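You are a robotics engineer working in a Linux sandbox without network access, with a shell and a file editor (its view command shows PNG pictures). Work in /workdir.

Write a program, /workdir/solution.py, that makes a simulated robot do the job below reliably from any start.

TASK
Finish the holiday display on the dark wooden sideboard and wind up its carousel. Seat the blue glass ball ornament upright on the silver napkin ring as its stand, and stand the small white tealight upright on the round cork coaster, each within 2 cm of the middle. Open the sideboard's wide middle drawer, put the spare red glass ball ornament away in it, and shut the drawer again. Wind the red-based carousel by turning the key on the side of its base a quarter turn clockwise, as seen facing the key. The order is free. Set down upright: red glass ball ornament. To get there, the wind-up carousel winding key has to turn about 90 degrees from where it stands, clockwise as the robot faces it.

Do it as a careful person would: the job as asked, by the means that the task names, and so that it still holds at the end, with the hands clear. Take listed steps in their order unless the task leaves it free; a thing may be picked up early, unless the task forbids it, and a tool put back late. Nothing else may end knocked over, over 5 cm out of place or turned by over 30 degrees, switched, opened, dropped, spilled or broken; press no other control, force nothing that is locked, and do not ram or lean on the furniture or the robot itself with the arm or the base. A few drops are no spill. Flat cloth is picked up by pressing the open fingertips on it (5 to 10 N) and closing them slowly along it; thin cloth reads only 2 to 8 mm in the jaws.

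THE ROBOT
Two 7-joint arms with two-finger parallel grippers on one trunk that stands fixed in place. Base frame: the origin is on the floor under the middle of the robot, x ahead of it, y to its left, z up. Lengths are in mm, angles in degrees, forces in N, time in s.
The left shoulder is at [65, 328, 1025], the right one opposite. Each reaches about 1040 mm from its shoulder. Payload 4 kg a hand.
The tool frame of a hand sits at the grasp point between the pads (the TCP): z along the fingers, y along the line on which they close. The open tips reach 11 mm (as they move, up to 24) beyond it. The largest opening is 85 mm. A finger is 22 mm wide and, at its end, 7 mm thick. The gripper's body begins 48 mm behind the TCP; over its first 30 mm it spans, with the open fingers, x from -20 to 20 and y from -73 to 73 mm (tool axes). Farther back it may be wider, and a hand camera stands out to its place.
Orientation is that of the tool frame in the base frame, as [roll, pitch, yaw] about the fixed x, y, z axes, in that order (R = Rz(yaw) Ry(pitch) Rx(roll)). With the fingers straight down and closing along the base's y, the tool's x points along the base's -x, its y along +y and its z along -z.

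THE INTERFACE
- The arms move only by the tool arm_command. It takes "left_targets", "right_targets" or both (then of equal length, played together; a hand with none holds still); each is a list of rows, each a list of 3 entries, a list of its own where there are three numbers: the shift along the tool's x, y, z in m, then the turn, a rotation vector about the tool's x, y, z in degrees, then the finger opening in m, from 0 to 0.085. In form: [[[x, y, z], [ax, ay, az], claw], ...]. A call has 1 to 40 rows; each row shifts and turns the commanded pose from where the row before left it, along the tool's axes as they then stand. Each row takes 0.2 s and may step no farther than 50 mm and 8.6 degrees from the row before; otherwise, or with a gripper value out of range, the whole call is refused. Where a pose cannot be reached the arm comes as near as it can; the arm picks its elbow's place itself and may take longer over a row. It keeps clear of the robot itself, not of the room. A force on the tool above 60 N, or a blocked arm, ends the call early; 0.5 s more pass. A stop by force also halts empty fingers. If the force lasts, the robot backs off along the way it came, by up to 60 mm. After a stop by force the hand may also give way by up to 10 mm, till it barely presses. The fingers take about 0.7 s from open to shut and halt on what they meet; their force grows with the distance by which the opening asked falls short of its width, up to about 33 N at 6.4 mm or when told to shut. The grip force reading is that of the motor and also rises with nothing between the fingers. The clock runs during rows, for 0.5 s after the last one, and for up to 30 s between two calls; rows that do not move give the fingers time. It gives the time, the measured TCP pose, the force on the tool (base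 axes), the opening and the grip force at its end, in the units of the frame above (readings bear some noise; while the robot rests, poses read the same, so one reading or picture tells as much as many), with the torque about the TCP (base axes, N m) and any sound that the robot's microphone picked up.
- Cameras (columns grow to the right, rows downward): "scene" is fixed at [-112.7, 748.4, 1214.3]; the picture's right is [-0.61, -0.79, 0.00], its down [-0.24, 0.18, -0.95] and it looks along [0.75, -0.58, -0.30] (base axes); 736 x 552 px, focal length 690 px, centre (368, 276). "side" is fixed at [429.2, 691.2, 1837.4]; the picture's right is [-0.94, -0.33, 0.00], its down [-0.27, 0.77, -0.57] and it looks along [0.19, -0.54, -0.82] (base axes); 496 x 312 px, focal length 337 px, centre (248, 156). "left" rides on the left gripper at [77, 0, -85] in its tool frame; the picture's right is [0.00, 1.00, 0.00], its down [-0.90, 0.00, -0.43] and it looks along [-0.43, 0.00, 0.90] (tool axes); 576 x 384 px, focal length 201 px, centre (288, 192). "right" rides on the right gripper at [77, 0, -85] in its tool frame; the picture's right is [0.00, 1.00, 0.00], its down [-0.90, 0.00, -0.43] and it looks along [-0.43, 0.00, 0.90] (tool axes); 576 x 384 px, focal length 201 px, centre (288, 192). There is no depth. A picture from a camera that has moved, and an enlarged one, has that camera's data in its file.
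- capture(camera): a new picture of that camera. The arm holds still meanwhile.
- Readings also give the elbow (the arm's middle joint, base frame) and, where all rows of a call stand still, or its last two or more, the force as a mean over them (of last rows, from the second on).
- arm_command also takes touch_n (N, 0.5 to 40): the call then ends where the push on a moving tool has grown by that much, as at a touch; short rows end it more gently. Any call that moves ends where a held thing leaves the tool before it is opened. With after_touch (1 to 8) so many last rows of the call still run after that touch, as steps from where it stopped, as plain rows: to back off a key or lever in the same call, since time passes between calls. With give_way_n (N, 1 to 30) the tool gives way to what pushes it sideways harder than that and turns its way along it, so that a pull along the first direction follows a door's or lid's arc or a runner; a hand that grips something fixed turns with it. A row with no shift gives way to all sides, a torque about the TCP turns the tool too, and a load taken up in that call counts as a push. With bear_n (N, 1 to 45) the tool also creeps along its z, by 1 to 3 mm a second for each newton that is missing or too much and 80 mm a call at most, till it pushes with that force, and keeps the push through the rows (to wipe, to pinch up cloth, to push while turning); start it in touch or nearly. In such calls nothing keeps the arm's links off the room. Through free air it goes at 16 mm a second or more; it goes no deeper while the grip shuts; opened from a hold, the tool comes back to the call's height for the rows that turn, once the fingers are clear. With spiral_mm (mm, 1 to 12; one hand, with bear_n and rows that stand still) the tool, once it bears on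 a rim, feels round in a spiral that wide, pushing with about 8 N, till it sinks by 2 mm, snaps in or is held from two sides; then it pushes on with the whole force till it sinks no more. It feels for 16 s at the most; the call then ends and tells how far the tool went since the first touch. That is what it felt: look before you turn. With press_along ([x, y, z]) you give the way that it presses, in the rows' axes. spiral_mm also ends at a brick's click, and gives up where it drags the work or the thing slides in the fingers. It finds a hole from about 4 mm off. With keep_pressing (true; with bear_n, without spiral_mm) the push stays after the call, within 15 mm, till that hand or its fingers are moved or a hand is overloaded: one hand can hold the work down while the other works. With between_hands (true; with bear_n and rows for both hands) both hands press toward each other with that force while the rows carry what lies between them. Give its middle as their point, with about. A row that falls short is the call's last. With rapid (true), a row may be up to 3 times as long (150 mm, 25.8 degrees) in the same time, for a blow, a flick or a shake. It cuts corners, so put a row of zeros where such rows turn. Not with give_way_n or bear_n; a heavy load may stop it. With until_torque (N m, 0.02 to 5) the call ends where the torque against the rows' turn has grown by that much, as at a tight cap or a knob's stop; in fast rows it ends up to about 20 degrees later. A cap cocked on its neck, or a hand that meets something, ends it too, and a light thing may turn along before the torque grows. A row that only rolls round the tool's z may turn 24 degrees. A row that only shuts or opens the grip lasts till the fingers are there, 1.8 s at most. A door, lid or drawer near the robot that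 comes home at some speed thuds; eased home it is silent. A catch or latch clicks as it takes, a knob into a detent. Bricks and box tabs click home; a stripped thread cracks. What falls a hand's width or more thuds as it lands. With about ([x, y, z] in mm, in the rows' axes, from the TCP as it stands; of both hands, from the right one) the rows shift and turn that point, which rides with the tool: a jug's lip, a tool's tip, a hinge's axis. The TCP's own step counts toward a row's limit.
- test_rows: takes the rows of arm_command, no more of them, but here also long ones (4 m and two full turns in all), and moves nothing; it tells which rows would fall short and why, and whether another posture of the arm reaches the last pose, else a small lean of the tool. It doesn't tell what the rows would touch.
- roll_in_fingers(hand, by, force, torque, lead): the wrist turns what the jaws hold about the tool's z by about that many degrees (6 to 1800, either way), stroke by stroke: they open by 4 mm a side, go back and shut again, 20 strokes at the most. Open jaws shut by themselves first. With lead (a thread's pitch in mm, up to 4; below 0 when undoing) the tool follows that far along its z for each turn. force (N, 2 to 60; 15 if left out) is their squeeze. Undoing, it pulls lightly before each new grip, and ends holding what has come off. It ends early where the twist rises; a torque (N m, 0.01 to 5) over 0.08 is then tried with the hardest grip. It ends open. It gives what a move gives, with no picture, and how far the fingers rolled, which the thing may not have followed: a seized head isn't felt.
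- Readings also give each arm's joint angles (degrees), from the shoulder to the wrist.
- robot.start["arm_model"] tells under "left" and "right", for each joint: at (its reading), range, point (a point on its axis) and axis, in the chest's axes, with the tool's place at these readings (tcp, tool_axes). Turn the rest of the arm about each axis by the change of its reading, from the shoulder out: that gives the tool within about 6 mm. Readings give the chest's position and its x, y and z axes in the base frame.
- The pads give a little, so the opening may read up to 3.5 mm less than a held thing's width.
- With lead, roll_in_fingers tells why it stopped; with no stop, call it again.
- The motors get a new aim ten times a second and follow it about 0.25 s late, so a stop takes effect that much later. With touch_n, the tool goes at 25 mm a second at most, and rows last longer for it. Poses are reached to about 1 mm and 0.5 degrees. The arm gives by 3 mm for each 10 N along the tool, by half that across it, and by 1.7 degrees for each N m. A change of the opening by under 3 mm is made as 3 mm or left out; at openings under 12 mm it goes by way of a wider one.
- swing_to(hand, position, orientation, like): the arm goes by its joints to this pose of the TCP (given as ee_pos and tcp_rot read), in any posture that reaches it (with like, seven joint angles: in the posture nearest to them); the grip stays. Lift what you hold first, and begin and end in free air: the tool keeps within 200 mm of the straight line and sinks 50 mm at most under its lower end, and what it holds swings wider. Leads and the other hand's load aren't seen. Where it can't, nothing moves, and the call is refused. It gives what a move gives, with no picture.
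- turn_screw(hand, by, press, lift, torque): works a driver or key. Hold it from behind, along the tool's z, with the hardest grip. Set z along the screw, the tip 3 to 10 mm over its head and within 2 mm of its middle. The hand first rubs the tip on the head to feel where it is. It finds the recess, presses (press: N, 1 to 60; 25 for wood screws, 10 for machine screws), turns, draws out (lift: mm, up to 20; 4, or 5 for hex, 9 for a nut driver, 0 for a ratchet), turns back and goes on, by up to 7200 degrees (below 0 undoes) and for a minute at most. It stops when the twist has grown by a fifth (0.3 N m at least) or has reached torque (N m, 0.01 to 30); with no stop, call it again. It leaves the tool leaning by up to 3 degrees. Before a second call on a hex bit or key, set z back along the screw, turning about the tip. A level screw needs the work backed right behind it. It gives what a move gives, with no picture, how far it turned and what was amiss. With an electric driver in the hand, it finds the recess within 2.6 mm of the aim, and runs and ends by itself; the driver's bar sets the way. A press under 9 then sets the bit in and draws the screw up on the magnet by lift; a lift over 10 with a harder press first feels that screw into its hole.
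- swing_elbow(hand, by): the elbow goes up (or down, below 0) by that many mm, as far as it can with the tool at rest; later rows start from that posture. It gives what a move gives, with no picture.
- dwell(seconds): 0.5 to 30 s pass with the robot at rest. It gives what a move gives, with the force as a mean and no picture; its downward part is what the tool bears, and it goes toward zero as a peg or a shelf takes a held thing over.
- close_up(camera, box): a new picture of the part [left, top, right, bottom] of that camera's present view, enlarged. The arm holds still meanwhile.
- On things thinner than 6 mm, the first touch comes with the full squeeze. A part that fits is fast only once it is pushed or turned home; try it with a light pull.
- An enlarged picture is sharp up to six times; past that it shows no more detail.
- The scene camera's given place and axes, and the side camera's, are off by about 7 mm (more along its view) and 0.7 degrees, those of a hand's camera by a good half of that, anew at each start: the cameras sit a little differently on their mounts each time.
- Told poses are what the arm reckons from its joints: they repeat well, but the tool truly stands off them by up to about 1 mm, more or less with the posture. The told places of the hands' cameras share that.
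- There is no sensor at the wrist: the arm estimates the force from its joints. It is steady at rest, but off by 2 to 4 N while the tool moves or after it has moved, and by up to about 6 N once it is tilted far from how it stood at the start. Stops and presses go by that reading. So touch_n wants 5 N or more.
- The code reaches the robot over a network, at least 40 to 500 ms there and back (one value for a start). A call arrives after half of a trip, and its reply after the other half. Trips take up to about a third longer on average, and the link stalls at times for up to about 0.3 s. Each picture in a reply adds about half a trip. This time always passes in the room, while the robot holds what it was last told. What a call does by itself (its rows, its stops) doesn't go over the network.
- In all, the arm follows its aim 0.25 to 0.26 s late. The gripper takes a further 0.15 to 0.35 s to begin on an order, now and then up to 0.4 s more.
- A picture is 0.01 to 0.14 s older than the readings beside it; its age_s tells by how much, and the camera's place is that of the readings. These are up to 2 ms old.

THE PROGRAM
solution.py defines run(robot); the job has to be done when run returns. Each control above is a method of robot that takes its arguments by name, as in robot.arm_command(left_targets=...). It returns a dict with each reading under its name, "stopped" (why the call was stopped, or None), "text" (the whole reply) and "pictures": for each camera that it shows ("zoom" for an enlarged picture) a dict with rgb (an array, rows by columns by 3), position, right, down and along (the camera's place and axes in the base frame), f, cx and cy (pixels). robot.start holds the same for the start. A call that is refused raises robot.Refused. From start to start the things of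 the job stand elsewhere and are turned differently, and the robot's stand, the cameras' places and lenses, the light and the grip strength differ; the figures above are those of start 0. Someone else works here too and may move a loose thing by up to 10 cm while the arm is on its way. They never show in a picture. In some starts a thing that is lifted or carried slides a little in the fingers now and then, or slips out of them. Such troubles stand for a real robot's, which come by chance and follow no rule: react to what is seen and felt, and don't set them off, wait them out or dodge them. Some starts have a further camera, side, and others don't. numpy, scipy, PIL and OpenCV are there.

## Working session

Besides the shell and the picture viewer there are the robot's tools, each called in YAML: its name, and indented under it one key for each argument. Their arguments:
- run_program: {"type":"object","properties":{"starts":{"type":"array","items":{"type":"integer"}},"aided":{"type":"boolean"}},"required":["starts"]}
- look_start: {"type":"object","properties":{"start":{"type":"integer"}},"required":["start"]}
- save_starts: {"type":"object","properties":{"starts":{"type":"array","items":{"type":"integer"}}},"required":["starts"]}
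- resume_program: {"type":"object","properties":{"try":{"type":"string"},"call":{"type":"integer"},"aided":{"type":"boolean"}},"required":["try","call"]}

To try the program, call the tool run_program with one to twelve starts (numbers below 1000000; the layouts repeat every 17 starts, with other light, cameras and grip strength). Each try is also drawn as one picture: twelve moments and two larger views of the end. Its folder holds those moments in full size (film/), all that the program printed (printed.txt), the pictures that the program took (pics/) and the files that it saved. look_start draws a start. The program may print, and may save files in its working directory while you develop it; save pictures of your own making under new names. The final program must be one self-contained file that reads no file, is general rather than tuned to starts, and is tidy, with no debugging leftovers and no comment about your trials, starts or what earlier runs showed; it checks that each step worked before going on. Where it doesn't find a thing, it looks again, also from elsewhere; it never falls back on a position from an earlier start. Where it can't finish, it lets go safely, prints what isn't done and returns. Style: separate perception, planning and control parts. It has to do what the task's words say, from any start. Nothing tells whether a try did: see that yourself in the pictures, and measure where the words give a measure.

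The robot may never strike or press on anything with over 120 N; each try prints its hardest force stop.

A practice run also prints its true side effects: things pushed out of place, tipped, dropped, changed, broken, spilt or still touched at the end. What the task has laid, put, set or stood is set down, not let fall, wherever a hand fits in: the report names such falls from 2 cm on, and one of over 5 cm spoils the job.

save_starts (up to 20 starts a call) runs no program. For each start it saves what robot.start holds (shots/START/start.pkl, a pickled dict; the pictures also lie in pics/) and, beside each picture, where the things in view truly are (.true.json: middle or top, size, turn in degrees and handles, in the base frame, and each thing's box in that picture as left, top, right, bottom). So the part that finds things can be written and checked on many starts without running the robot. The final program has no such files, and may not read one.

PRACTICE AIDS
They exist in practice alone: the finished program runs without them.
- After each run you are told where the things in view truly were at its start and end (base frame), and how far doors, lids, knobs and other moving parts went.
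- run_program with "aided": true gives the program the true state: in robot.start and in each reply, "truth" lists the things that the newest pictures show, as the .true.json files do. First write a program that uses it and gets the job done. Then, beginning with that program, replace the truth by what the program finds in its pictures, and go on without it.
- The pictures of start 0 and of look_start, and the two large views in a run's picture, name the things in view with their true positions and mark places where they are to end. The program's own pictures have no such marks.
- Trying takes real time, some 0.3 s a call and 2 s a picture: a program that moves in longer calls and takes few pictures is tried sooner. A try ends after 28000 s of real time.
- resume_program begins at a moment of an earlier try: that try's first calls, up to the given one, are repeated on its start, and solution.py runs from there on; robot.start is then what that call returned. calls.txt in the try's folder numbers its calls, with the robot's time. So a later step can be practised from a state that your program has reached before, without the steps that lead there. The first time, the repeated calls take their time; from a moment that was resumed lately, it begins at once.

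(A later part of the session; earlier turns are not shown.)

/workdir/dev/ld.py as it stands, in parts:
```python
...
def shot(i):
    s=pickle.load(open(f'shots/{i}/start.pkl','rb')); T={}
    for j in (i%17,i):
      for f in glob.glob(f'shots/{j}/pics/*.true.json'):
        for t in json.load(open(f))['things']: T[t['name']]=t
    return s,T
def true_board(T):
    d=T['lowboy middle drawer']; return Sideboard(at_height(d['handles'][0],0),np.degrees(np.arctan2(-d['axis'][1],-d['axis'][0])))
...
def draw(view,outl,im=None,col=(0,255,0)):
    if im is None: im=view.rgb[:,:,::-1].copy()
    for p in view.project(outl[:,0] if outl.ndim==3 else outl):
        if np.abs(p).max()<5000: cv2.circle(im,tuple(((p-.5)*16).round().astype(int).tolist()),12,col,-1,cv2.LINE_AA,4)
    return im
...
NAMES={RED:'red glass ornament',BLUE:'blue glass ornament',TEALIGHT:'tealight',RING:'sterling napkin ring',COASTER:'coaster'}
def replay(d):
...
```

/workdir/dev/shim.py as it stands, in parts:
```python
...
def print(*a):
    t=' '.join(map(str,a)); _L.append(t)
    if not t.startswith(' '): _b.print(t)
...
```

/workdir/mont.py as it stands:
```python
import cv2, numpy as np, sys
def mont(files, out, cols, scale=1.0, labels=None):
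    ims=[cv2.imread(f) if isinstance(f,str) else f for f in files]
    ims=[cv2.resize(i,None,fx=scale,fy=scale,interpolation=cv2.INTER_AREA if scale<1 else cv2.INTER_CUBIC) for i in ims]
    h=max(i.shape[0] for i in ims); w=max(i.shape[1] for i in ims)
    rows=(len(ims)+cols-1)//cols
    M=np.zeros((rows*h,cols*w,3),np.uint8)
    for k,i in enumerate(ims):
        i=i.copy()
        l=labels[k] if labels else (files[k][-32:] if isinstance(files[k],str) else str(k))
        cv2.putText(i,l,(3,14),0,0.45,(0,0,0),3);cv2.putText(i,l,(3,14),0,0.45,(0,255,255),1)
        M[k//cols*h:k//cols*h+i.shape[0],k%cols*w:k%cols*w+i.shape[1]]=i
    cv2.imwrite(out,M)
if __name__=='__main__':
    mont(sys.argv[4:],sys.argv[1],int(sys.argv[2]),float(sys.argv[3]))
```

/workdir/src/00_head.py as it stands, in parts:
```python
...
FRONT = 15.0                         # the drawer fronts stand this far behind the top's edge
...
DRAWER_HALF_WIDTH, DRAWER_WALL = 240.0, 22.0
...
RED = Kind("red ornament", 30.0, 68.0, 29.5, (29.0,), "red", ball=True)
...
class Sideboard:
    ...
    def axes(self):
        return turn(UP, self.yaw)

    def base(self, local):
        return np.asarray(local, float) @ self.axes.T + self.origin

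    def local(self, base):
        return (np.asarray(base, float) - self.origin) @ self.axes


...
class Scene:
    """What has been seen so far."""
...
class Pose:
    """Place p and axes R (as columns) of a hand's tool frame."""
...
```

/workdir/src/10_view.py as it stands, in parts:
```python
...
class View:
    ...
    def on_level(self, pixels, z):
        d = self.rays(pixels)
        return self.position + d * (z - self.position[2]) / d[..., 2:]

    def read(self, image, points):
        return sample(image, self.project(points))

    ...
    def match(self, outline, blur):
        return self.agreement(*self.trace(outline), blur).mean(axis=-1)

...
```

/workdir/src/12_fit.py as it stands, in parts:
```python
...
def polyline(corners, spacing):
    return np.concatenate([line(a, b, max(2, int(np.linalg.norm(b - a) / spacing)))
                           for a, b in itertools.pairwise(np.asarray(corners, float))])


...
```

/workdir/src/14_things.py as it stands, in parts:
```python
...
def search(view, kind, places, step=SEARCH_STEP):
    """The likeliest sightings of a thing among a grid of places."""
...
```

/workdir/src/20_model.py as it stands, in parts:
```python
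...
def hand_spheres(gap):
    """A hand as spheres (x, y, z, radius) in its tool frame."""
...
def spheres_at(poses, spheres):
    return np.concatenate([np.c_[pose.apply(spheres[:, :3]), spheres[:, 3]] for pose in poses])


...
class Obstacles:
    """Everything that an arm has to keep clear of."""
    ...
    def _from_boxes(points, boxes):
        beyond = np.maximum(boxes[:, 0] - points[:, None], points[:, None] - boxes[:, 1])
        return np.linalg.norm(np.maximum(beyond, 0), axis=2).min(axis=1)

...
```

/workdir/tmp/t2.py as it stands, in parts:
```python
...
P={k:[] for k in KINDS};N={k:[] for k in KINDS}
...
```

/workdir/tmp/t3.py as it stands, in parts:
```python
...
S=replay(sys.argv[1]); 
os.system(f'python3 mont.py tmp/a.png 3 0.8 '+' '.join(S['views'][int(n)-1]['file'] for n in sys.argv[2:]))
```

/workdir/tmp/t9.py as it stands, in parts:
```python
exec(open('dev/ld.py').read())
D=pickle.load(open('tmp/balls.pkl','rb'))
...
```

```bash
cd /workdir && f(){ sed -n "/$2/,\$p" runs/$1/log.txt | sed 's/ q\[[^]]*\]//; s/the force on the tool.*/F/' | grep -v "sight \(blue\|coast\|napk\|teal\)" | cut -c1-150 | head -$3; echo; }; f 014_start301 "INJECT drop red" 52; f 014_start308 "INJECT drop red" 34;  f 014_start311 "INJECT drop red" 9; f 014_start305 "INJECT drop red" 16
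```

```text
INJECT drop red ornament row 7/31
  133 l arm_c rows 37  p[593.8 132.1 771.1] F[ 1.4 -0.8  7.1] g61.2/1.3  
  135 l arm_c rows 1  p[596.5 131.2 777.5] F[ 2.7 -0.5 11.5] g79.6/0.0  
  138 l arm_c rows 13  p[597.2 132.8 970.5] F[ 1.   0.1 -0.1] g77.6/0.0  
While trying to put the red ornament into the drawer: the left hand fell short of its aim.
  144 l swing dq 2 p[ 478.8  300.  1021.6] F[ 0.2 -0.8  0.1] g77.6/0.1  
  145 l arm_c rows 1  p[ 478.8  300.  1021.7] F[ 0.1 -0.8  0.3] g85.0/0.0  
   #26 bare 19
   #27 sight red ornament [583.7 150.1 752.5] s0.68 err[2.7 0.1] tilt 111 foot 706.0
     cap 109
 PLAN rightings [('l', 20.7), ('l', 21.9), ('l', 22.2), ('l', 23.2)] [  -0.   -0. -100.] [  0.  -82.9 -55.9]
  155 l swing dq 2 p[583.8 150.3 939.6] F[-0.9  0.2  1.3] g85.0/0.1  
  156 l arm_c rows 1  p[583.8 150.4 939.7] F[-0.9  0.1  1.3] g77.2/0.0  
   #28 sight red ornament [583.3 149.4 752.5] s0.63 err[ 2.3 -0.6] tilt 111 foot 706.0
     cap 108
  162 l arm_c rows 25 {'touch_n': 8} p[583.5 150.5 819.8] F[ 0.3 -0.1  0.5] g77.2/0.1  
   #29 sight red ornament [582.5 148.7 752.5] s0.54 err[ 1.5 -1.3] tilt 111 foot 706.0
     cap 108
  165 l arm_c rows 7 {'touch_n': 8} p[583.  147.8 785. ] F[0.2 0.  0.5] g77.2/0.1  
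   #30 sight red ornament [582.8 148.9 752.5] s0.51 err[ 1.8 -1.1] tilt 111 foot 706.0
     cap 109
  167 l arm_c rows 7 {'touch_n': 8} p[582.5 149.3 749.9] F[-0.5  0.   1. ] g77.2/0.0  
   #31 sight red ornament [582.5 148.1 752.5] s0.64 err[ 1.5 -1.9] tilt 111 foot 706.0
     cap 110
  169 l arm_c rows 1  p[582.6 149.4 750.4] F[-0.4  0.1  1.6] g59.3/7.0  
  174 l arm_c rows 18  p[584.1 150.4 767. ] F[ 0.4 -1.6  2.6] g59.3/7.4  
   #32 sight red ornament [582.9 152.4 768.5] s0.65 err[1.9 3.4] tilt 71 foot 717.0
     cap 72
  175 l arm_c rows 1  p[584.2 147.9 767.3] F[ 0.8 -1.2  2. ] g59.3/7.3  
  179 l arm_c rows 16 {'touch_n': 5} p[584.2 147.9 752.6] F[ 0.4 -0.8  3. ] g59.3/6.6 stopped in row 14 (left hand): F
  180 l arm_c rows 5 {'touch_n': 5} p[584.1 147.4 752.4] F[ 0.7 -1.5  3.5] g59.3/7.2 stopped in row 4 (left hand): F
  182 l arm_c rows 1  p[584.8 148.  752.2] F[ 0.1 -1.6  2.6] g77.2/0.2  
  186 l arm_c rows 15  p[585.  148.4 979.3] F[-0.2 -0.3  0.5] g77.2/0.1  
   #33 sight red ornament [584.8 148.5 752.5] s0.63 err[1.8 2.5] tilt 73 foot 702.0
     cap 74
 PLAN rightings [('l', 10.9), ('l', 11.9), ('l', 12.5), ('l', 12.6)] [ -2.1 -12.  -99.3] [  0.  -82.9 -55.9]
  192 l swing dq 3 p[584.5 148.9 940.2] F[-0.5 -0.9 -0.4] g77.2/0.0  
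   #34 sight red ornament [584.6 148.4 752.5] s0.63 err[1.6 2.4] tilt 73 foot 702.0
     cap 74
  198 l arm_c rows 25 {'touch_n': 8} p[584.9 148.9 818.8] F[-1.  -1.   0.3] g77.2/0.0  
   #35 sight red ornament [584.4 148.1 752.5] s0.58 err[1.4 2.1] tilt 73 foot 702.0
     cap 73
  200 l arm_c rows 7 {'touch_n': 8} p[584.2 148.2 785.3] F[-0.9 -0.7 -0.2] g77.2/0.1  
   #36 sight red ornament [584.6 147.8 752.5] s0.57 err[1.6 1.8] tilt 73 foot 702.0
     cap 75
  203 l arm_c rows 7 {'touch_n': 8} p[584.5 148.  750.1] F[ 0.9 -0.2  1. ] g77.2/0.1  
   #37 sight red ornament [584.4 146.2 752.5] s0.65 err[1.4 0.2] tilt 73 foot 702.0
     cap 73
  205 l arm_c rows 1  p[584.6 147.7 750.8] F[0.9 0.  1.3] g58.9/8.1  
  208 l arm_c rows 13  p[585.2 149.3 767.1] F[-0.4 -1.4  1.8] g58.9/8.2  
   #38 sight red ornament [582.4 149.4 768.5] s0.64 err[-0.6  1.4] tilt 38 foot 724.0
     cap 34

INJECT drop red ornament row 10/34
  132 l arm_c rows 40  p[640.6 115.7 766.2] F[ 2.  -0.6 -3.2] g59.2/10.9  
   #26 sight red ornament [638.1 104.4 768.5] s0.42 err[-6.9 -2.6] tilt 73 foot 710.0
     cap 89
  134 l arm_c rows 3  p[644.2 126.5 768.9] F[ 2.  -1.5 -2.7] g59.2/11.2  
  136 l arm_c rows 17 {'touch_n': 5} p[644.3 126.7 768.8] F[ 2.  -0.4 -2.6] g59.2/10.6 stopped in row 4 (left hand): F
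  137 l arm_c rows 1  p[644.7 125.8 768.4] F[ 1.7  0.  -4.1] g77.2/0.1  
  141 l arm_c rows 14  p[644.7 126.4 979.8] F[ 2.8  0.5 -4.1] g77.2/0.0  
   #27 sight red ornament [648.  116.7 752.5] s0.14 err[-15.   -1.3] tilt 73 foot 710.0
While trying to put the red ornament into the drawer: the red ornament is not seen where it was set down.
  149 l swing dq 1 p[ 526.8  277.  1021.8] F[ 1.8 -0.9 -0.2] g77.2/0.2  
  150 l arm_c rows 1  p[ 526.8  276.8 1021.6] F[ 2.2 -0.8 -0.3] g85.1/0.1  
   #28 bare 30
   #29 sight red ornament [652.5 119.1 752.5] s0.29 err[-10.5   1.1] tilt 73 foot 710.0
   #30 sight red ornament [660.  113.4 752.5] s0.66 err[-3.  -4.6] tilt 73 foot 710.0
     cap 75
 PLAN rightings [('l', 18.5), ('l', 18.7), ('l', 18.8), ('l', 18.9)] [ 10.7   5.9 -99.3] [ 42.1 -52.  -74.3]
  160 l swing dq 4 p[659.5 113.5 939.9] F[ 2.   0.5 -0.9] g85.1/0.0  
  161 l arm_c rows 1  p[660.4 113.9 940. ] F[ 2.   0.9 -0.5] g77.2/0.0  
   #31 sight red ornament [661.8 112.5 752.5] s0.65 err[-1.2 -5.5] tilt 73 foot 710.0
     cap 72
  168 l arm_c rows 25 {'touch_n': 8} p[659.2 111.6 818.8] F[1.2 1.2 1.2] g77.2/0.0  
   #32 sight red ornament [661.9 112.1 752.5] s0.71 err[-1.1 -5.9] tilt 73 foot 710.0
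     cap 73
  170 l arm_c rows 7 {'touch_n': 8} p[661.8 111.9 784.6] F[ 0.9 -0.1  0.1] g77.2/0.0  
   #33 sight red ornament [661.9 112.1 752.5] s0.74 err[-1.1 -5.9] tilt 73 foot 710.0
     cap 73
  172 l arm_c rows 7 {'touch_n': 8} p[662.7 111.6 774. ] F[0.3 1.7 0.5] g77.2/0.1 stopped in row 5 (left hand): F
  176 l arm_c rows 13  p[663.  111.9 980.5] F[ 1.1 -0.5 -0.7] g77.2/0.0  
While trying to put the red ornament into the drawer: the left hand was stopped in row 5 (left hand): F
  182 l swing dq 3 p[ 543.8  275.9 1011.2] F[1.6 0.1 0.1] g77.2/0.2  
  183 l arm_c rows 1  p[ 543.8  275.9 1011.3] F[ 2.3  0.3 -0.5] g85.1/0.1  
   #34 bare 34
   #35 sight red ornament [661.1 113.2 752.5] s0.67 err[-2.9 -3.8] tilt 73 foot 710.0

INJECT drop red ornament row 17/38
  124 l arm_c rows 40  p[590.9 432.4 766.9] F[ 1.6 -2.4  1. ] g65.2/0.0  
  126 l arm_c rows 4  p[590.9 432.2 767.7] F[-0.1 -3.1  0.7] g56.0/0.0  
  127 l arm_c rows 1  p[590.9 432.2 767.7] F[-0.2 -3.1  0.7] g77.1/0.0  
  130 l arm_c rows 14  p[590.1 431.5 979.8] F[ 0.5 -3.9  0.4] g77.1/0.1  
While trying to put the red ornament into the drawer: the red ornament has left the fingers.
  137 l swing dq 2 p[ 491.8  270.4 1011.4] F[ 0.6 -1.8 -0.5] g77.1/0.0  
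  138 l arm_c rows 1  p[ 491.9  270.4 1011.3] F[ 0.7 -1.8 -0.6] g85.1/0.1  
   #25 bare 38

INJECT drop red ornament row 26/35
  121 l arm_c rows 40  p[590.8 135.3 770.4] F[-3.1 -0.1  6.3] g57.6/0.1  
  122 l arm_c rows 1  p[590.4 135.  770.6] F[-3.3 -0.5  6.5] g57.6/0.0  
  123 l arm_c rows 1  p[591.3 135.5 770.1] F[ 2.1 -0.6  0.2] g76.8/0.1  
  127 l arm_c rows 14  p[593.3 136.5 977.8] F[-0.1  0.8  0.4] g76.8/0.1  
While trying to put the red ornament into the drawer: the red ornament has left the fingers.
  132 l swing dq 2 p[ 480.7  304.5 1021.7] F[ 1.7 -1.3 -1.3] g76.8/0.0  
  133 l arm_c rows 1  p[ 480.7  304.4 1021.8] F[ 1.3 -1.3 -1. ] g84.7/0.1  
   #26 bare 64
   #27 sight red ornament [671.9 159.4 752.5] s0.68 err[-4.1  3.4] tilt 73 foot 707.0
     cap 72
 PLAN rightings []
While trying to put the red ornament into the drawer: no hand can get there.
  138 l swing dq 2 p[ 477.2  279.2 1022.1] F[-0.6 -0.3  0.7] g84.7/0.1  
   #28 bare 64
   #29 sight red ornament [671.9 158.6 752.5] s0.68 err[-4.1  2.6] tilt 73 foot 707.0
```

```bash
cd /workdir && python3 - <<'P'
import pickle
for s in (301,302,303,305,308,310,311,315):
    S=pickle.load(open(f'runs/014_start{s}/log.pkl','rb')); last=None; out=[]
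    for n,e in enumerate(S['views'],1):
        t=e['truth'].get('lowboy middle drawer')
        if t and (last is None or abs(t['now']-last)>2): last=t['now']; out.append(f"#{n}@{e['t']:.0f}:{last}")
    print(s,*out)
P
f(){ awk -v a=$2 -v b=$3 '/^  [0-9]+ [lr] /{t=$1} t>=a&&t<=b' runs/$1/log.txt | sed 's/the force on the tool.*/F/' | grep -v "sight \(blue\|coast\|napk\|teal\)\|cap " | cut -c1-170 | head -${4:-60}; echo; }; f 014_start311 120 150 14;  grep -n -B7 -A3 "was blocked (hand on something outside); the commanded pose is now the measured one.$" runs/014_start311/log.txt | cut -c1-170 | head -36
```

```text
301 #1@20:0.0 #12@85:239.7 #26@145:276.4 #53@355:11.3 #54@388:0.0 #192@713:240.4 #214@898:0.0
302 #1@21:0.0 #12@75:236.8 #30@156:233.9 #34@181:231.6 #38@251:0.0 #120@535:237.2 #135@692:0.0
303 #1@22:0.0 #12@86:235.8 #33@199:242.1 #39@244:247.2 #50@358:-0.0 #119@645:236.8 #136@873:0.0
305 #1@20:0.0 #12@80:239.6 #26@133:215.5
308 #1@20:0.0 #12@84:238.1 #44@286:0.0 #124@528:241.1 #145@702:0.0
310 #1@23:0.0 #12@79:241.2 #121@354:0.0 #209@663:241.9 #333@925:0.0
311 #1@20:0.0 #12@80:240.0 #121@300:0.0 #256@565:238.3 #402@788:0.0
315 #1@23:0.0 #12@67:240.5 #40@259:0.0 #123@496:242.8 #144@681:0.0
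  124 l arm_c rows 40  p[590.9 432.4 766.9] q[  23   62   10   92   59   56 -146] F[ 1.6 -2.4  1. ] g65.2/0.0  
  126 l arm_c rows 4  p[590.9 432.2 767.7] q[  23   62   10   92   59   56 -146] F[-0.1 -3.1  0.7] g56.0/0.0  
  127 l arm_c rows 1  p[590.9 432.2 767.7] q[  23   62   10   92   59   56 -146] F[-0.2 -3.1  0.7] g77.1/0.0  
  130 l arm_c rows 14  p[590.1 431.5 979.8] q[  22   39    9   90   53   70 -123] F[ 0.5 -3.9  0.4] g77.1/0.1  
While trying to put the red ornament into the drawer: the red ornament has left the fingers.
  137 l swing dq 2 p[ 491.8  270.4 1011.4] q[  9   5  -2 114   9  38 -18] F[ 0.6 -1.8 -0.5] g77.1/0.0  
  138 l arm_c rows 1  p[ 491.9  270.4 1011.3] q[  9   5  -2 114   9  38 -18] F[ 0.7 -1.8 -0.6] g85.1/0.1  
   #25 bare 38
   #26 sight red ornament [693.4 445.4 889.5] s0.07 err[14.4 -9.6] tilt 111 foot 700.0
   #27 sight red ornament [603.2 344.  752.5] s0.17 err[ -75.8 -111. ] tilt 111 foot 700.0
   #28 sight red ornament [597.6 213.5 752.5] s0.18 err[ -81.4 -241.5] tilt 111 foot 700.0
  140 l swing dq 1 p[ 652.   200.8 1109.1] q[ 16  17  -1  85  16  44 -27] F[-2.1 -3.7 -3.4] g85.1/0.0  
   #29 sight red ornament [862.9 322.3 889.5] s0.10 err[ 183.9 -132.7] tilt 111 foot 700.0
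  144 l swing dq 0 p[ 674.1  105.5 1109.8] q[18 23  0 77 -5 44  8] F[-0.4 -2.3  1.5] g85.1/0.0  

158-   #118 sight red ornament [865.3 328.4 889.5] s0.12 err[ 186.3 -126.6] tilt 111 foot 700.0
159-While trying to put the red ornament into the drawer: not found: red ornament.
160- PLAN pulls [('l', 1.5), ('l', 1.6), ('r', 1.6), ('r', 1.6)] [ 72.9  65.6 -19.8] [ 72.9  65.6 -19.8]
161-  256 l swing dq 1 p[430.3 332.8 844.1] q[ 15  40  -2 100  24  66  70] F[ 2.  -0.7  3.5] g85.1/0.5  
162-  260 l swing dq 1 p[401.5 230.6 905.1] q[ 68  53  -1 129  70  79  98] F[-1.8 -2.1 -1.4] g85.1/0.0  
163-  261 l arm_c rows 1  p[401.5 230.4 905.2] q[ 68  53  -1 129  70  79  98] F[-1.8 -2.1 -1.3] g22.0/0.1  
164-  263 l arm_c rows 7  p[413.7 227.4 866.9] q[ 67  65  -2 126  73  83  87] F[-1.7 -4.8 -0.5] g22.0/0.3 stopped in row 7 (left hand): the arm was blocked (hand on somet
165:While trying to shut the drawer: the left hand was stopped in row 7 (left hand): the arm was blocked (hand on something outside); the commanded pose is now the measur
166- PLAN pulls [('l', 1.0), ('l', 1.2), ('r', 1.6), ('r', 1.6)] [ 72.9  65.6 -19.8] [ 72.9  65.6 -19.8]
167-  265 l swing dq 1 p[401.6 230.4 905.4] q[ 68  52  -1 129  70  79  98] F[ 1.  -4.6 -1.2] g22.0/0.0  
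168-  268 l arm_c rows 7  p[409.7 232.8 816.6] q[ 70  75   1 120  71  81  84] F[-4.6 -8.7 17.4] g33.2/20.2 stopped in row 7 (left hand): the arm was blocked (hand on some
169:While trying to shut the drawer: the left hand was stopped in row 7 (left hand): the arm was blocked (hand on something outside); the commanded pose is now the measur
170- PLAN pulls [('l', 1.1), ('l', 1.2), ('r', 1.6), ('r', 1.6)] [ 72.9  65.6 -19.8] [ 72.9  65.6 -19.8]
171-  269 l swing dq 20 p[409.9 231.1 822.1] q[ 69  73   1 121  71  81  85] F[ 0.5 -3.6 -1. ] g22.0/0.0 stopped (left hand): the held thing left the tool; the commanded p
172-  271 l swing dq 1 p[401.9 229.8 901. ] q[ 70  57   0 128  70  80  92] F[-1.5 -4.6 -3.1] g22.0/0.2  
--
498-   #399 sight red ornament [865.2 328.  889.5] s0.13 err[ 184.2 -127. ] tilt 111 foot 700.0
499-While trying to put the red ornament into the drawer: not found: red ornament.
500- PLAN pulls [('l', 1.5), ('l', 1.6), ('r', 1.6), ('r', 1.6)] [ 72.9  65.6 -19.8] [ 72.9  65.6 -19.8]
501-  734 l swing dq 1 p[431.8 333.9 845. ] q[ 15  40  -2 100  24  67  71] F[2.  0.6 4.7] g85.1/0.0  
502-  737 l swing dq 1 p[403.  231.2 904.7] q[ 68  53  -1 129  70  78  98] F[-0.6 -3.4 -1.9] g85.1/0.1  
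503-  738 l arm_c rows 1  p[403.  231.3 904.7] q[ 68  53  -1 129  70  78  98] F[-0.6 -3.4 -2.1] g22.0/0.1  
504-  740 l arm_c rows 7  p[415.  227.8 867.9] q[ 67  65  -1 126  73  83  88] F[ 1.3 -4.5 -1.9] g22.0/0.1 stopped in row 7 (left hand): the arm was blocked (hand on somet
505:While trying to shut the drawer: the left hand was stopped in row 7 (left hand): the arm was blocked (hand on something outside); the commanded pose is now the measur
506- PLAN pulls [('l', 1.0), ('l', 1.2), ('r', 1.6), ('r', 1.6)] [ 72.9  65.6 -19.8] [ 72.9  65.6 -19.8]
507-  742 l swing dq 1 p[403.1 230.8 905.4] q[ 68  52  -1 129  70  79  98] F[-0.2 -3.1 -2.2] g22.0/0.0  
508-  745 l arm_c rows 7  p[408.5 235.2 810.3] q[ 69  75   1 121  71  80  84] F[-5.5 -9.  15.9] g46.7/20.6 stopped in row 7 (left hand): the arm was blocked (hand on some
509:While trying to shut the drawer: the left hand was stopped in row 7 (left hand): the arm was blocked (hand on something outside); the commanded pose is now the measur
510- PLAN pulls [('l', 1.1), ('l', 1.2), ('r', 1.6), ('r', 1.6)] [ 72.9  65.6 -19.8] [ 72.9  65.6 -19.8]
511-  747 l swing dq 20 p[408.5 232.1 822. ] q[ 69  72   1 121  71  80  85] F[-2.1 -2.9  1.7] g22.0/0.7 stopped (left hand): the held thing left the tool; the commanded p
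512-  748 l swing dq 0 p[403.5 230.7 901.7] q[ 69  57   0 128  70  81  92] F[ 0.8 -4.7 -3.4] g22.0/0.0  
```

```bash
cd /workdir && cat > dev/t_hit.py <<'P'
from ld import *
import re
for s in (301,302,303,308,315):
    d=f'runs/014_start{s}'; S=pickle.load(open(d+'/log.pkl','rb')); st,T=shot(s%17); b=true_board(T); n=0; op=0; seen=set()
    for l in open(d+'/log.txt'):
        m=re.match(r'   #(\d+)',l)
        if m:
            n=int(m.group(1)); t=S['views'][n-1]['truth'].get('lowboy middle drawer'); op=t['now'] if t else op
        if "'touch_n': 8" in l and 'stopped' in l:
            p=np.array(re.search(r' p\[([^]]*)\]',l).group(1).split(),float); e=S['views'][n-1]; P=Pose(p,e['pose'][1])
            sc=Scene(b,clutter=np.zeros((0,3)),opening=op); ob=Obstacles(sc); H=hand_spheres(77); sp=spheres_at([P],H)
            g=np.array([[ob._from_boxes(b.local(x[None,:3]),bx[None])[0]-x[3] for bx in ob.boxes] for x in sp])
            red=e['truth'][NAMES[RED]]
            k=tuple((p/6).round())
            if k in seen: continue
            seen.add(k)
            o=np.argsort(g.min(1))[:3]
            print(s,'#',n,'op',op,'tcp',b.local(p).round(),'ball',b.local(red['centre']).round(),red['tilt'],'x',(b.axes.T@P.R[:,0]*100).round(),'z',(b.axes.T@P.R[:,2]*100).round(),re.search(r'F\[[^]]*\]',l).group(0),'\n    ',[(H[i].round().tolist(),int(g[i].argmin()),round(g[i].min())) for i in o])
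P
python3 dev/t_hit.py
```

```text
301 # 42 op 276.3 tcp [ -97. -126.  764.] ball [ -99. -129.  755.] 38 x [62. 53. 57.] z [ 44.  37. -82.] F[-0.4  1.9 -0.4] 
     [([0.0, 48.0, -92.0, 22.0], 6, 22), ([-8.0, 42.0, 10.0, 4.0], 4, 24), ([-8.0, -42.0, 10.0, 4.0], 4, 24)]
301 # 47 op 276.3 tcp [ -97. -124.  758.] ball [ -99. -129.  755.] 38 x [63. 53. 57.] z [ 44.  37. -82.] F[-1.7  3.8  0.2] 
     [([-8.0, -42.0, 10.0, 4.0], 4, 18), ([-8.0, 42.0, 10.0, 4.0], 4, 18), ([0.0, -42.0, 10.0, 4.0], 4, 22)]
301 # 198 op 240.4 tcp [ -62. -125.  774.] ball [ -63. -129.  755.] 38 x [64. 37. 67.] z [ 58.  34. -74.] F[-0.8  3.   0.4] 
     [([0.0, 48.0, -92.0, 22.0], 6, 22), ([0.0, 53.0, -68.0, 20.0], 6, 26), ([0.0, 0.0, -160.0, 48.0], 3, 32)]
301 # 208 op 240.1 tcp [ -61. -123.  769.] ball [ -63. -129.  755.] 38 x [64. 37. 67.] z [ 58.  34. -74.] F[ 0.4  0.7 -1.8] 
     [([0.0, 48.0, -92.0, 22.0], 6, 23), ([0.0, 0.0, -160.0, 48.0], 3, 28), ([0.0, 53.0, -68.0, 20.0], 6, 28)]
302 # 29 op 236.8 tcp [-55. 172. 821.] ball [-54. 175. 749.] 111 x [54. 82. 20.] z [ 23.   8. -97.] F[ 0.6 -2.3  1.6] 
     [([0.0, 52.0, -31.0, 14.0], 0, 6), ([0.0, 53.0, -48.0, 17.0], 0, 10), ([4.0, 44.0, 1.0, 7.0], 0, 11)]
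302 # 33 op 233.9 tcp [-51. 171. 790.] ball [-51. 175. 750.] 111 x [51. 81. 29.] z [ 34.  12. -93.] F[ 0.5 -2.8  2.2] 
     [([0.0, 52.0, -31.0, 14.0], 0, 7), ([0.0, 53.0, -48.0, 17.0], 0, 8), ([0.0, 53.0, -68.0, 20.0], 0, 12)]
302 # 37 op 231.6 tcp [-48. 171. 789.] ball [-48. 175. 750.] 111 x [51. 81. 29.] z [ 33.  13. -93.] F[ 1.3 -2.7 -1.3] 
     [([0.0, 52.0, -31.0, 14.0], 0, 4), ([0.0, 53.0, -48.0, 17.0], 0, 5), ([0.0, 53.0, -68.0, 20.0], 0, 9)]
303 # 123 op 236.8 tcp [-134.   71.  797.] ball [-134.   72.  755.] 0 x [-9. 57. 82.] z [-15.  81. -57.] F[-0.4  0.5  1.5] 
     [([0.0, -53.0, -48.0, 17.0], 3, 4), ([0.0, -53.0, -68.0, 20.0], 3, 4), ([0.0, -52.0, -31.0, 14.0], 3, 5)]
303 # 127 op 236.9 tcp [-134.   72.  797.] ball [-134.   72.  755.] 0 x [-10.  56.  82.] z [-14.  81. -57.] F[-0.2  1.3  0.6] 
     [([0.0, -53.0, -48.0, 17.0], 3, 3), ([0.0, -53.0, -68.0, 20.0], 3, 4), ([0.0, -52.0, -31.0, 14.0], 3, 4)]
308 # 33 op 238.2 tcp [ -72. -163.  774.] ball [ -72. -157.  752.] 73 x [60. 79. 11.] z [ 11.   6. -99.] F[0.3 1.7 0.5] 
     [([0.0, 53.0, -68.0, 20.0], 0, 17), ([81.0, 0.0, -100.0, 22.0], 0, 19), ([0.0, 53.0, -48.0, 17.0], 0, 20)]
308 # 38 op 237.3 tcp [ -71. -163.  774.] ball [ -71. -158.  753.] 73 x [60. 79. 11.] z [ 11.   6. -99.] F[0.  3.1 1.4] 
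     [([0.0, 53.0, -68.0, 20.0], 0, 16), ([81.0, 0.0, -100.0, 22.0], 0, 18), ([0.0, 53.0, -48.0, 17.0], 0, 19)]
315 # 29 op 240.5 tcp [-147.  105.  782.] ball [-151.  105.  750.] 111 x [-72.  67.  19.] z [ -4.  24. -97.] F[-1.5  0.6  1.3] 
     [([0.0, -53.0, -48.0, 17.0], 3, 5), ([0.0, -53.0, -68.0, 20.0], 3, 5), ([0.0, -52.0, -31.0, 14.0], 3, 8)]
315 # 128 op 242.8 tcp [-150.  106.  783.] ball [-153.  105.  750.] 111 x [-72.  67.  19.] z [ -4.  24. -97.] F[-0.5 -1.1  2.1] 
     [([0.0, -53.0, -48.0, 17.0], 3, 4), ([0.0, -53.0, -68.0, 20.0], 3, 5), ([0.0, -52.0, -31.0, 14.0], 3, 7)]
```

```bash
cd /workdir && python3 - <<'P'
exec(open('dev/ld.py').read())
A=replay('runs/014_start301'); B=replay('runs/014_start308')
fs=[A['views'][n-1]['file'] for n in (42,43,198)]+[B['views'][n-1]['file'] for n in (31,33,34)]
os.system('python3 mont.py tmp/a.png 3 0.8 '+' '.join(fs))
for S,ns in((A,range(39,49)),(B,range(30,40))):
  for n in ns: print(n,S['views'][n-1]['truth'].get(NAMES[RED]))
P
grep -n -A12 "#39 sight" runs/014_start301/log.txt | cut -c1-170
```

```text
39 {'name': 'red glass ornament', 'centre': [586.0, 146.0, 755.0], 'size': [60.0, 60.0, 65.0], 'yaw': 114.0, 'tilt': 38, 'foot_top_z': [708.0, 802.0]}
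40 {'name': 'red glass ornament', 'centre': [586.0, 146.0, 755.0], 'size': [60.0, 60.0, 65.0], 'yaw': 114.0, 'tilt': 38, 'foot_top_z': [708.0, 802.0]}
41 {'name': 'red glass ornament', 'centre': [586.0, 146.0, 755.0], 'size': [60.0, 60.0, 65.0], 'yaw': 114.0, 'tilt': 38, 'foot_top_z': [708.0, 802.0]}
42 {'name': 'red glass ornament', 'centre': [586.0, 146.0, 755.0], 'size': [60.0, 60.0, 65.0], 'yaw': 114.0, 'tilt': 38, 'foot_top_z': [708.0, 802.0]}
43 {'name': 'red glass ornament', 'centre': [586.0, 146.0, 755.0], 'size': [60.0, 60.0, 65.0], 'yaw': 114.0, 'tilt': 38, 'foot_top_z': [708.0, 802.0]}
44 {'name': 'red glass ornament', 'centre': [586.0, 146.0, 755.0], 'size': [60.0, 60.0, 65.0], 'yaw': 114.0, 'tilt': 38, 'foot_top_z': [708.0, 802.0]}
45 {'name': 'red glass ornament', 'centre': [586.0, 146.0, 755.0], 'size': [60.0, 60.0, 65.0], 'yaw': 114.0, 'tilt': 38, 'foot_top_z': [708.0, 802.0]}
46 {'name': 'red glass ornament', 'centre': [586.0, 146.0, 755.0], 'size': [60.0, 60.0, 65.0], 'yaw': 114.0, 'tilt': 38, 'foot_top_z': [708.0, 802.0]}
47 {'name': 'red glass ornament', 'centre': [586.0, 146.0, 755.0], 'size': [60.0, 60.0, 65.0], 'yaw': 114.0, 'tilt': 38, 'foot_top_z': [708.0, 802.0]}
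48 {'name': 'red glass ornament', 'centre': [586.0, 146.0, 755.0], 'size': [60.0, 60.0, 65.0], 'yaw': 114.0, 'tilt': 38, 'foot_top_z': [708.0, 802.0]}
30 {'name': 'red glass ornament', 'centre': [663.0, 118.0, 752.0], 'size': [60.0, 60.0, 65.0], 'yaw': -39.0, 'tilt': 73, 'foot_top_z': [710.0, 795.0]}
31 {'name': 'red glass ornament', 'centre': [663.0, 118.0, 752.0], 'size': [60.0, 60.0, 65.0], 'yaw': -39.0, 'tilt': 73, 'foot_top_z': [710.0, 795.0]}
32 {'name': 'red glass ornament', 'centre': [663.0, 118.0, 752.0], 'size': [60.0, 60.0, 65.0], 'yaw': -39.0, 'tilt': 73, 'foot_top_z': [710.0, 795.0]}
33 {'name': 'red glass ornament', 'centre': [663.0, 118.0, 752.0], 'size': [60.0, 60.0, 65.0], 'yaw': -39.0, 'tilt': 73, 'foot_top_z': [710.0, 795.0]}
34 {'name': 'red glass ornament', 'centre': [664.0, 117.0, 753.0], 'size': [60.0, 60.0, 65.0], 'yaw': -39.0, 'tilt': 73, 'foot_top_z': [710.0, 795.0]}
35 {'name': 'red glass ornament', 'centre': [664.0, 117.0, 753.0], 'size': [60.0, 60.0, 65.0], 'yaw': -39.0, 'tilt': 73, 'foot_top_z': [710.0, 795.0]}
36 {'name': 'red glass ornament', 'centre': [664.0, 117.0, 753.0], 'size': [60.0, 60.0, 65.0], 'yaw': -39.0, 'tilt': 73, 'foot_top_z': [710.0, 795.0]}
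37 {'name': 'red glass ornament', 'centre': [664.0, 117.0, 753.0], 'size': [60.0, 60.0, 65.0], 'yaw': -39.0, 'tilt': 73, 'foot_top_z': [710.0, 795.0]}
38 {'name': 'red glass ornament', 'centre': [664.0, 117.0, 753.0], 'size': [60.0, 60.0, 65.0], 'yaw': -39.0, 'tilt': 73, 'foot_top_z': [710.0, 795.0]}
39 {'name': 'red glass ornament', 'centre': [665.0, 117.0, 753.0], 'size': [60.0, 60.0, 65.0], 'yaw': -39.0, 'tilt': 73, 'foot_top_z': [710.0, 795.0]}
124:   #39 sight red ornament [586.7 146.7 752.5] s0.72 err[0.7 0.7] tilt 38 foot 708.0
125-     cap 39
126- PLAN rightings [('l', 8.5), ('l', 10.0), ('l', 10.5), ('l', 10.6)] [ 43.9  36.9 -81.9] [   0.    0. -100.]
127-  227 l swing dq 6 p[ 773.4   57.6 1014.3] q[ -5  42 -34  88 -70  -2  80] F[ 0.6 -1.4  0.2] g76.8/0.0  
128-  232 l swing dq 2 p[586.7 147.2 940.6] q[  16   38  -34   91 -118  -68   65] F[ 0.1 -0.6 -0.2] g76.8/0.1  
129-   #40 sight red ornament [587.4 148.1 752.5] s0.72 err[1.4 2.1] tilt 38 foot 708.0
130-     cap 38
131-  238 l arm_c rows 25 {'touch_n': 8} p[586.7 147.  817.9] q[  19   50  -29   96 -107  -60   49] F[ 0.8  0.8 -0.4] g76.8/0.1  
132-   #41 sight red ornament [587.6 148.3 752.5] s0.69 err[1.6 2.3] tilt 38 foot 708.0
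133-     cap 38
134-  241 l arm_c rows 7 {'touch_n': 8} p[587.4 148.2 785. ] q[  20   53  -28   97 -104  -58   46] F[-0.5  1.5 -0.5] g76.8/0.1  
135-   #42 sight red ornament [587.2 148.2 752.5] s0.69 err[1.2 2.2] tilt 38 foot 708.0
136-     cap 36
```

View /workdir/tmp/a.png

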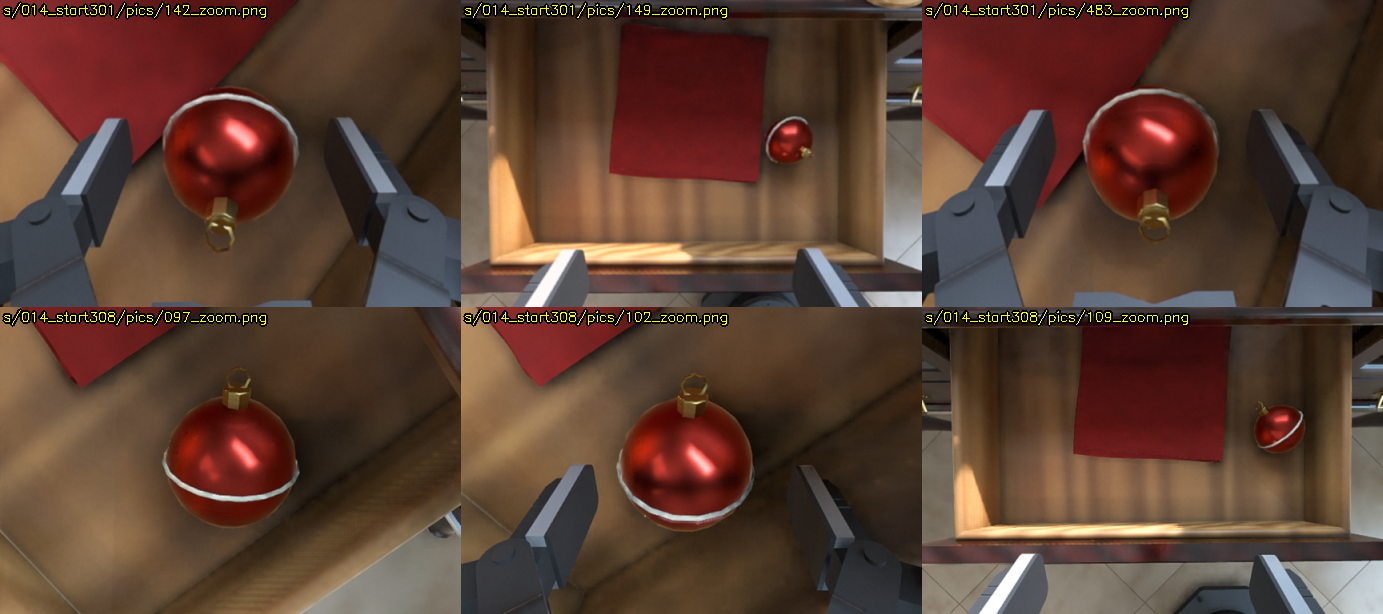

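```bash
cd /workdir && python3 - <<'P'
exec(open('dev/ld.py').read())
A=replay('runs/014_start301'); B=replay('runs/014_start308')
ims=[]
for S,n,s in((A,43,301),(B,34,308)):
    e=S['views'][n-1]; v=e['view']; b=true_board(shot(s%17)[1]); T=e['truth']
    for k in T:
        if 'drawer' in k: print(T[k])
    op=T['lowboy middle drawer']['now']; im=None
    for z,c in((723,(0,255,0)),(830,(255,255,0))):
        x0=FRONT+DRAWER_WALL-op
        im=draw(v,b.base(polyline([(0,240,z),(x0,240,z),(x0,-240,z),(0,-240,z)],8)),im,c)
    ims.append(cv2.resize(im,None,fx=1.3,fy=1.3))
cv2.imwrite('tmp/a.png',np.hstack(ims))
P
```

```text
{'name': 'lowboy middle drawer', 'centre': [576.0, 275.0, 749.0], 'handles': [[409.0, 275.0, 754.0]], 'moves': 'slides', 'axis': [-1.0, 0.0, 0.0], 'now': 276.3, 'shut_open': [0.0, 320.0]}
{'name': 'lowboy middle drawer compartment', 'top': [642.0, 275.0, 723.0], 'size': [410.0, 374.0], 'yaw': -90.0}
{'name': 'lowboy middle drawer', 'centre': [665.0, 275.0, 749.0], 'handles': [[498.0, 275.0, 754.0]], 'moves': 'slides', 'axis': [-1.0, 0.0, 0.0], 'now': 237.3, 'shut_open': [0.0, 320.0]}
{'name': 'lowboy middle drawer compartment', 'top': [731.0, 275.0, 723.0], 'size': [410.0, 374.0], 'yaw': -90.0}
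```

View /workdir/tmp/a.png

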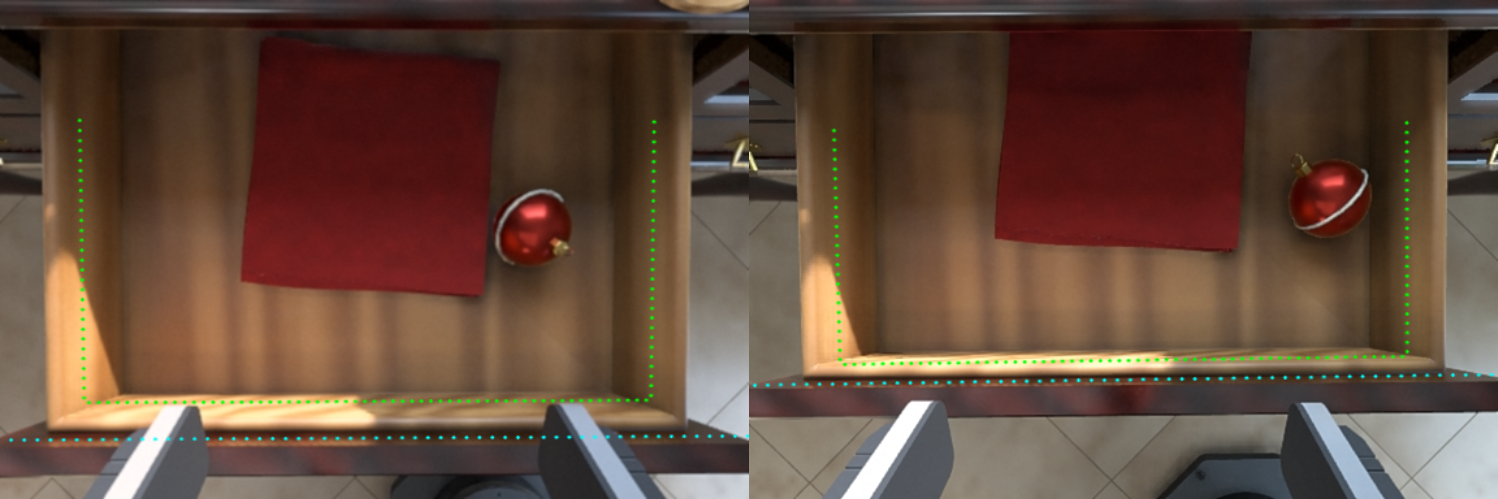

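```bash
cd /workdir && python3 - <<'P'
exec(open('dev/ld.py').read())
A=replay('runs/014_start301'); e=A['views'][42]; v=e['view']; b=true_board(shot(301%17)[1]); op=276.3
print(b.local(v.position)+[op,0,0])
for nm,px,zs in(('floor L',(121,300),[723]),('floor R',(612,300),[723]),('floor front',(400,394),[723]),('outer L',(47,300),[790,800,810,820]),('outer R',(689,300),[790,800,810,820]),('wall outer front',(400,430),[790,800,810]),('face inner',(400,436),[815,830]),('face outer',(400,475),[815,822,830])):
    print(nm,[(b.local(v.on_level(np.array(px)/1.3,z))+[op,0,0]).round().tolist() for z in zs])
# other views showing the open drawer from the side
ims=[]
for n in (12,40,26,28):
    e=A['views'][n-1]; v=e['view']; op=e['truth']['lowboy middle drawer']['now']; im=None
    for (w,x0,z),c in(((205,46,723),(0,255,0)),((205,46,799),(255,255,0)),((217,34,799),(255,0,255)),((272,15,830),(0,255,255))):
        im=draw(v,b.base(polyline([(0,w,z),(x0-op,w,z),(x0-op,-w,z),(0,-w,z)],8)),im,c)
    ims.append(im)
cv2.imwrite('tmp/a.png',np.vstack([np.hstack(ims[:2]),np.hstack(ims[2:])]))
P
ls runs/014_start305/film
```

```text
[ 121.1    0.4 1118.2]
floor L [[123.0, 208.0, 723.0]]
floor R [[123.0, -206.0, 723.0]]
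floor front [[43.0, -26.0, 723.0]]
outer L [[123.0, 224.0, 790.0], [123.0, 217.0, 800.0], [123.0, 210.0, 810.0], [123.0, 203.0, 820.0]]
outer R [[122.0, -225.0, 790.0], [122.0, -219.0, 800.0], [122.0, -212.0, 810.0], [122.0, -205.0, 820.0]]
wall outer front [[31.0, -21.0, 790.0], [34.0, -21.0, 800.0], [36.0, -20.0, 810.0]]
face inner [[34.0, -20.0, 815.0], [38.0, -19.0, 830.0]]
face outer [[8.0, -20.0, 815.0], [11.0, -19.0, 822.0], [14.0, -19.0, 830.0]]
00_0s.png
01_29s.png
02_53s.png
03_82s.png
04_110s.png
05_141s.png
06_177s.png
07_209s.png
08_264s.png
09_330s.png
10_386s.png
11_466s.png
```

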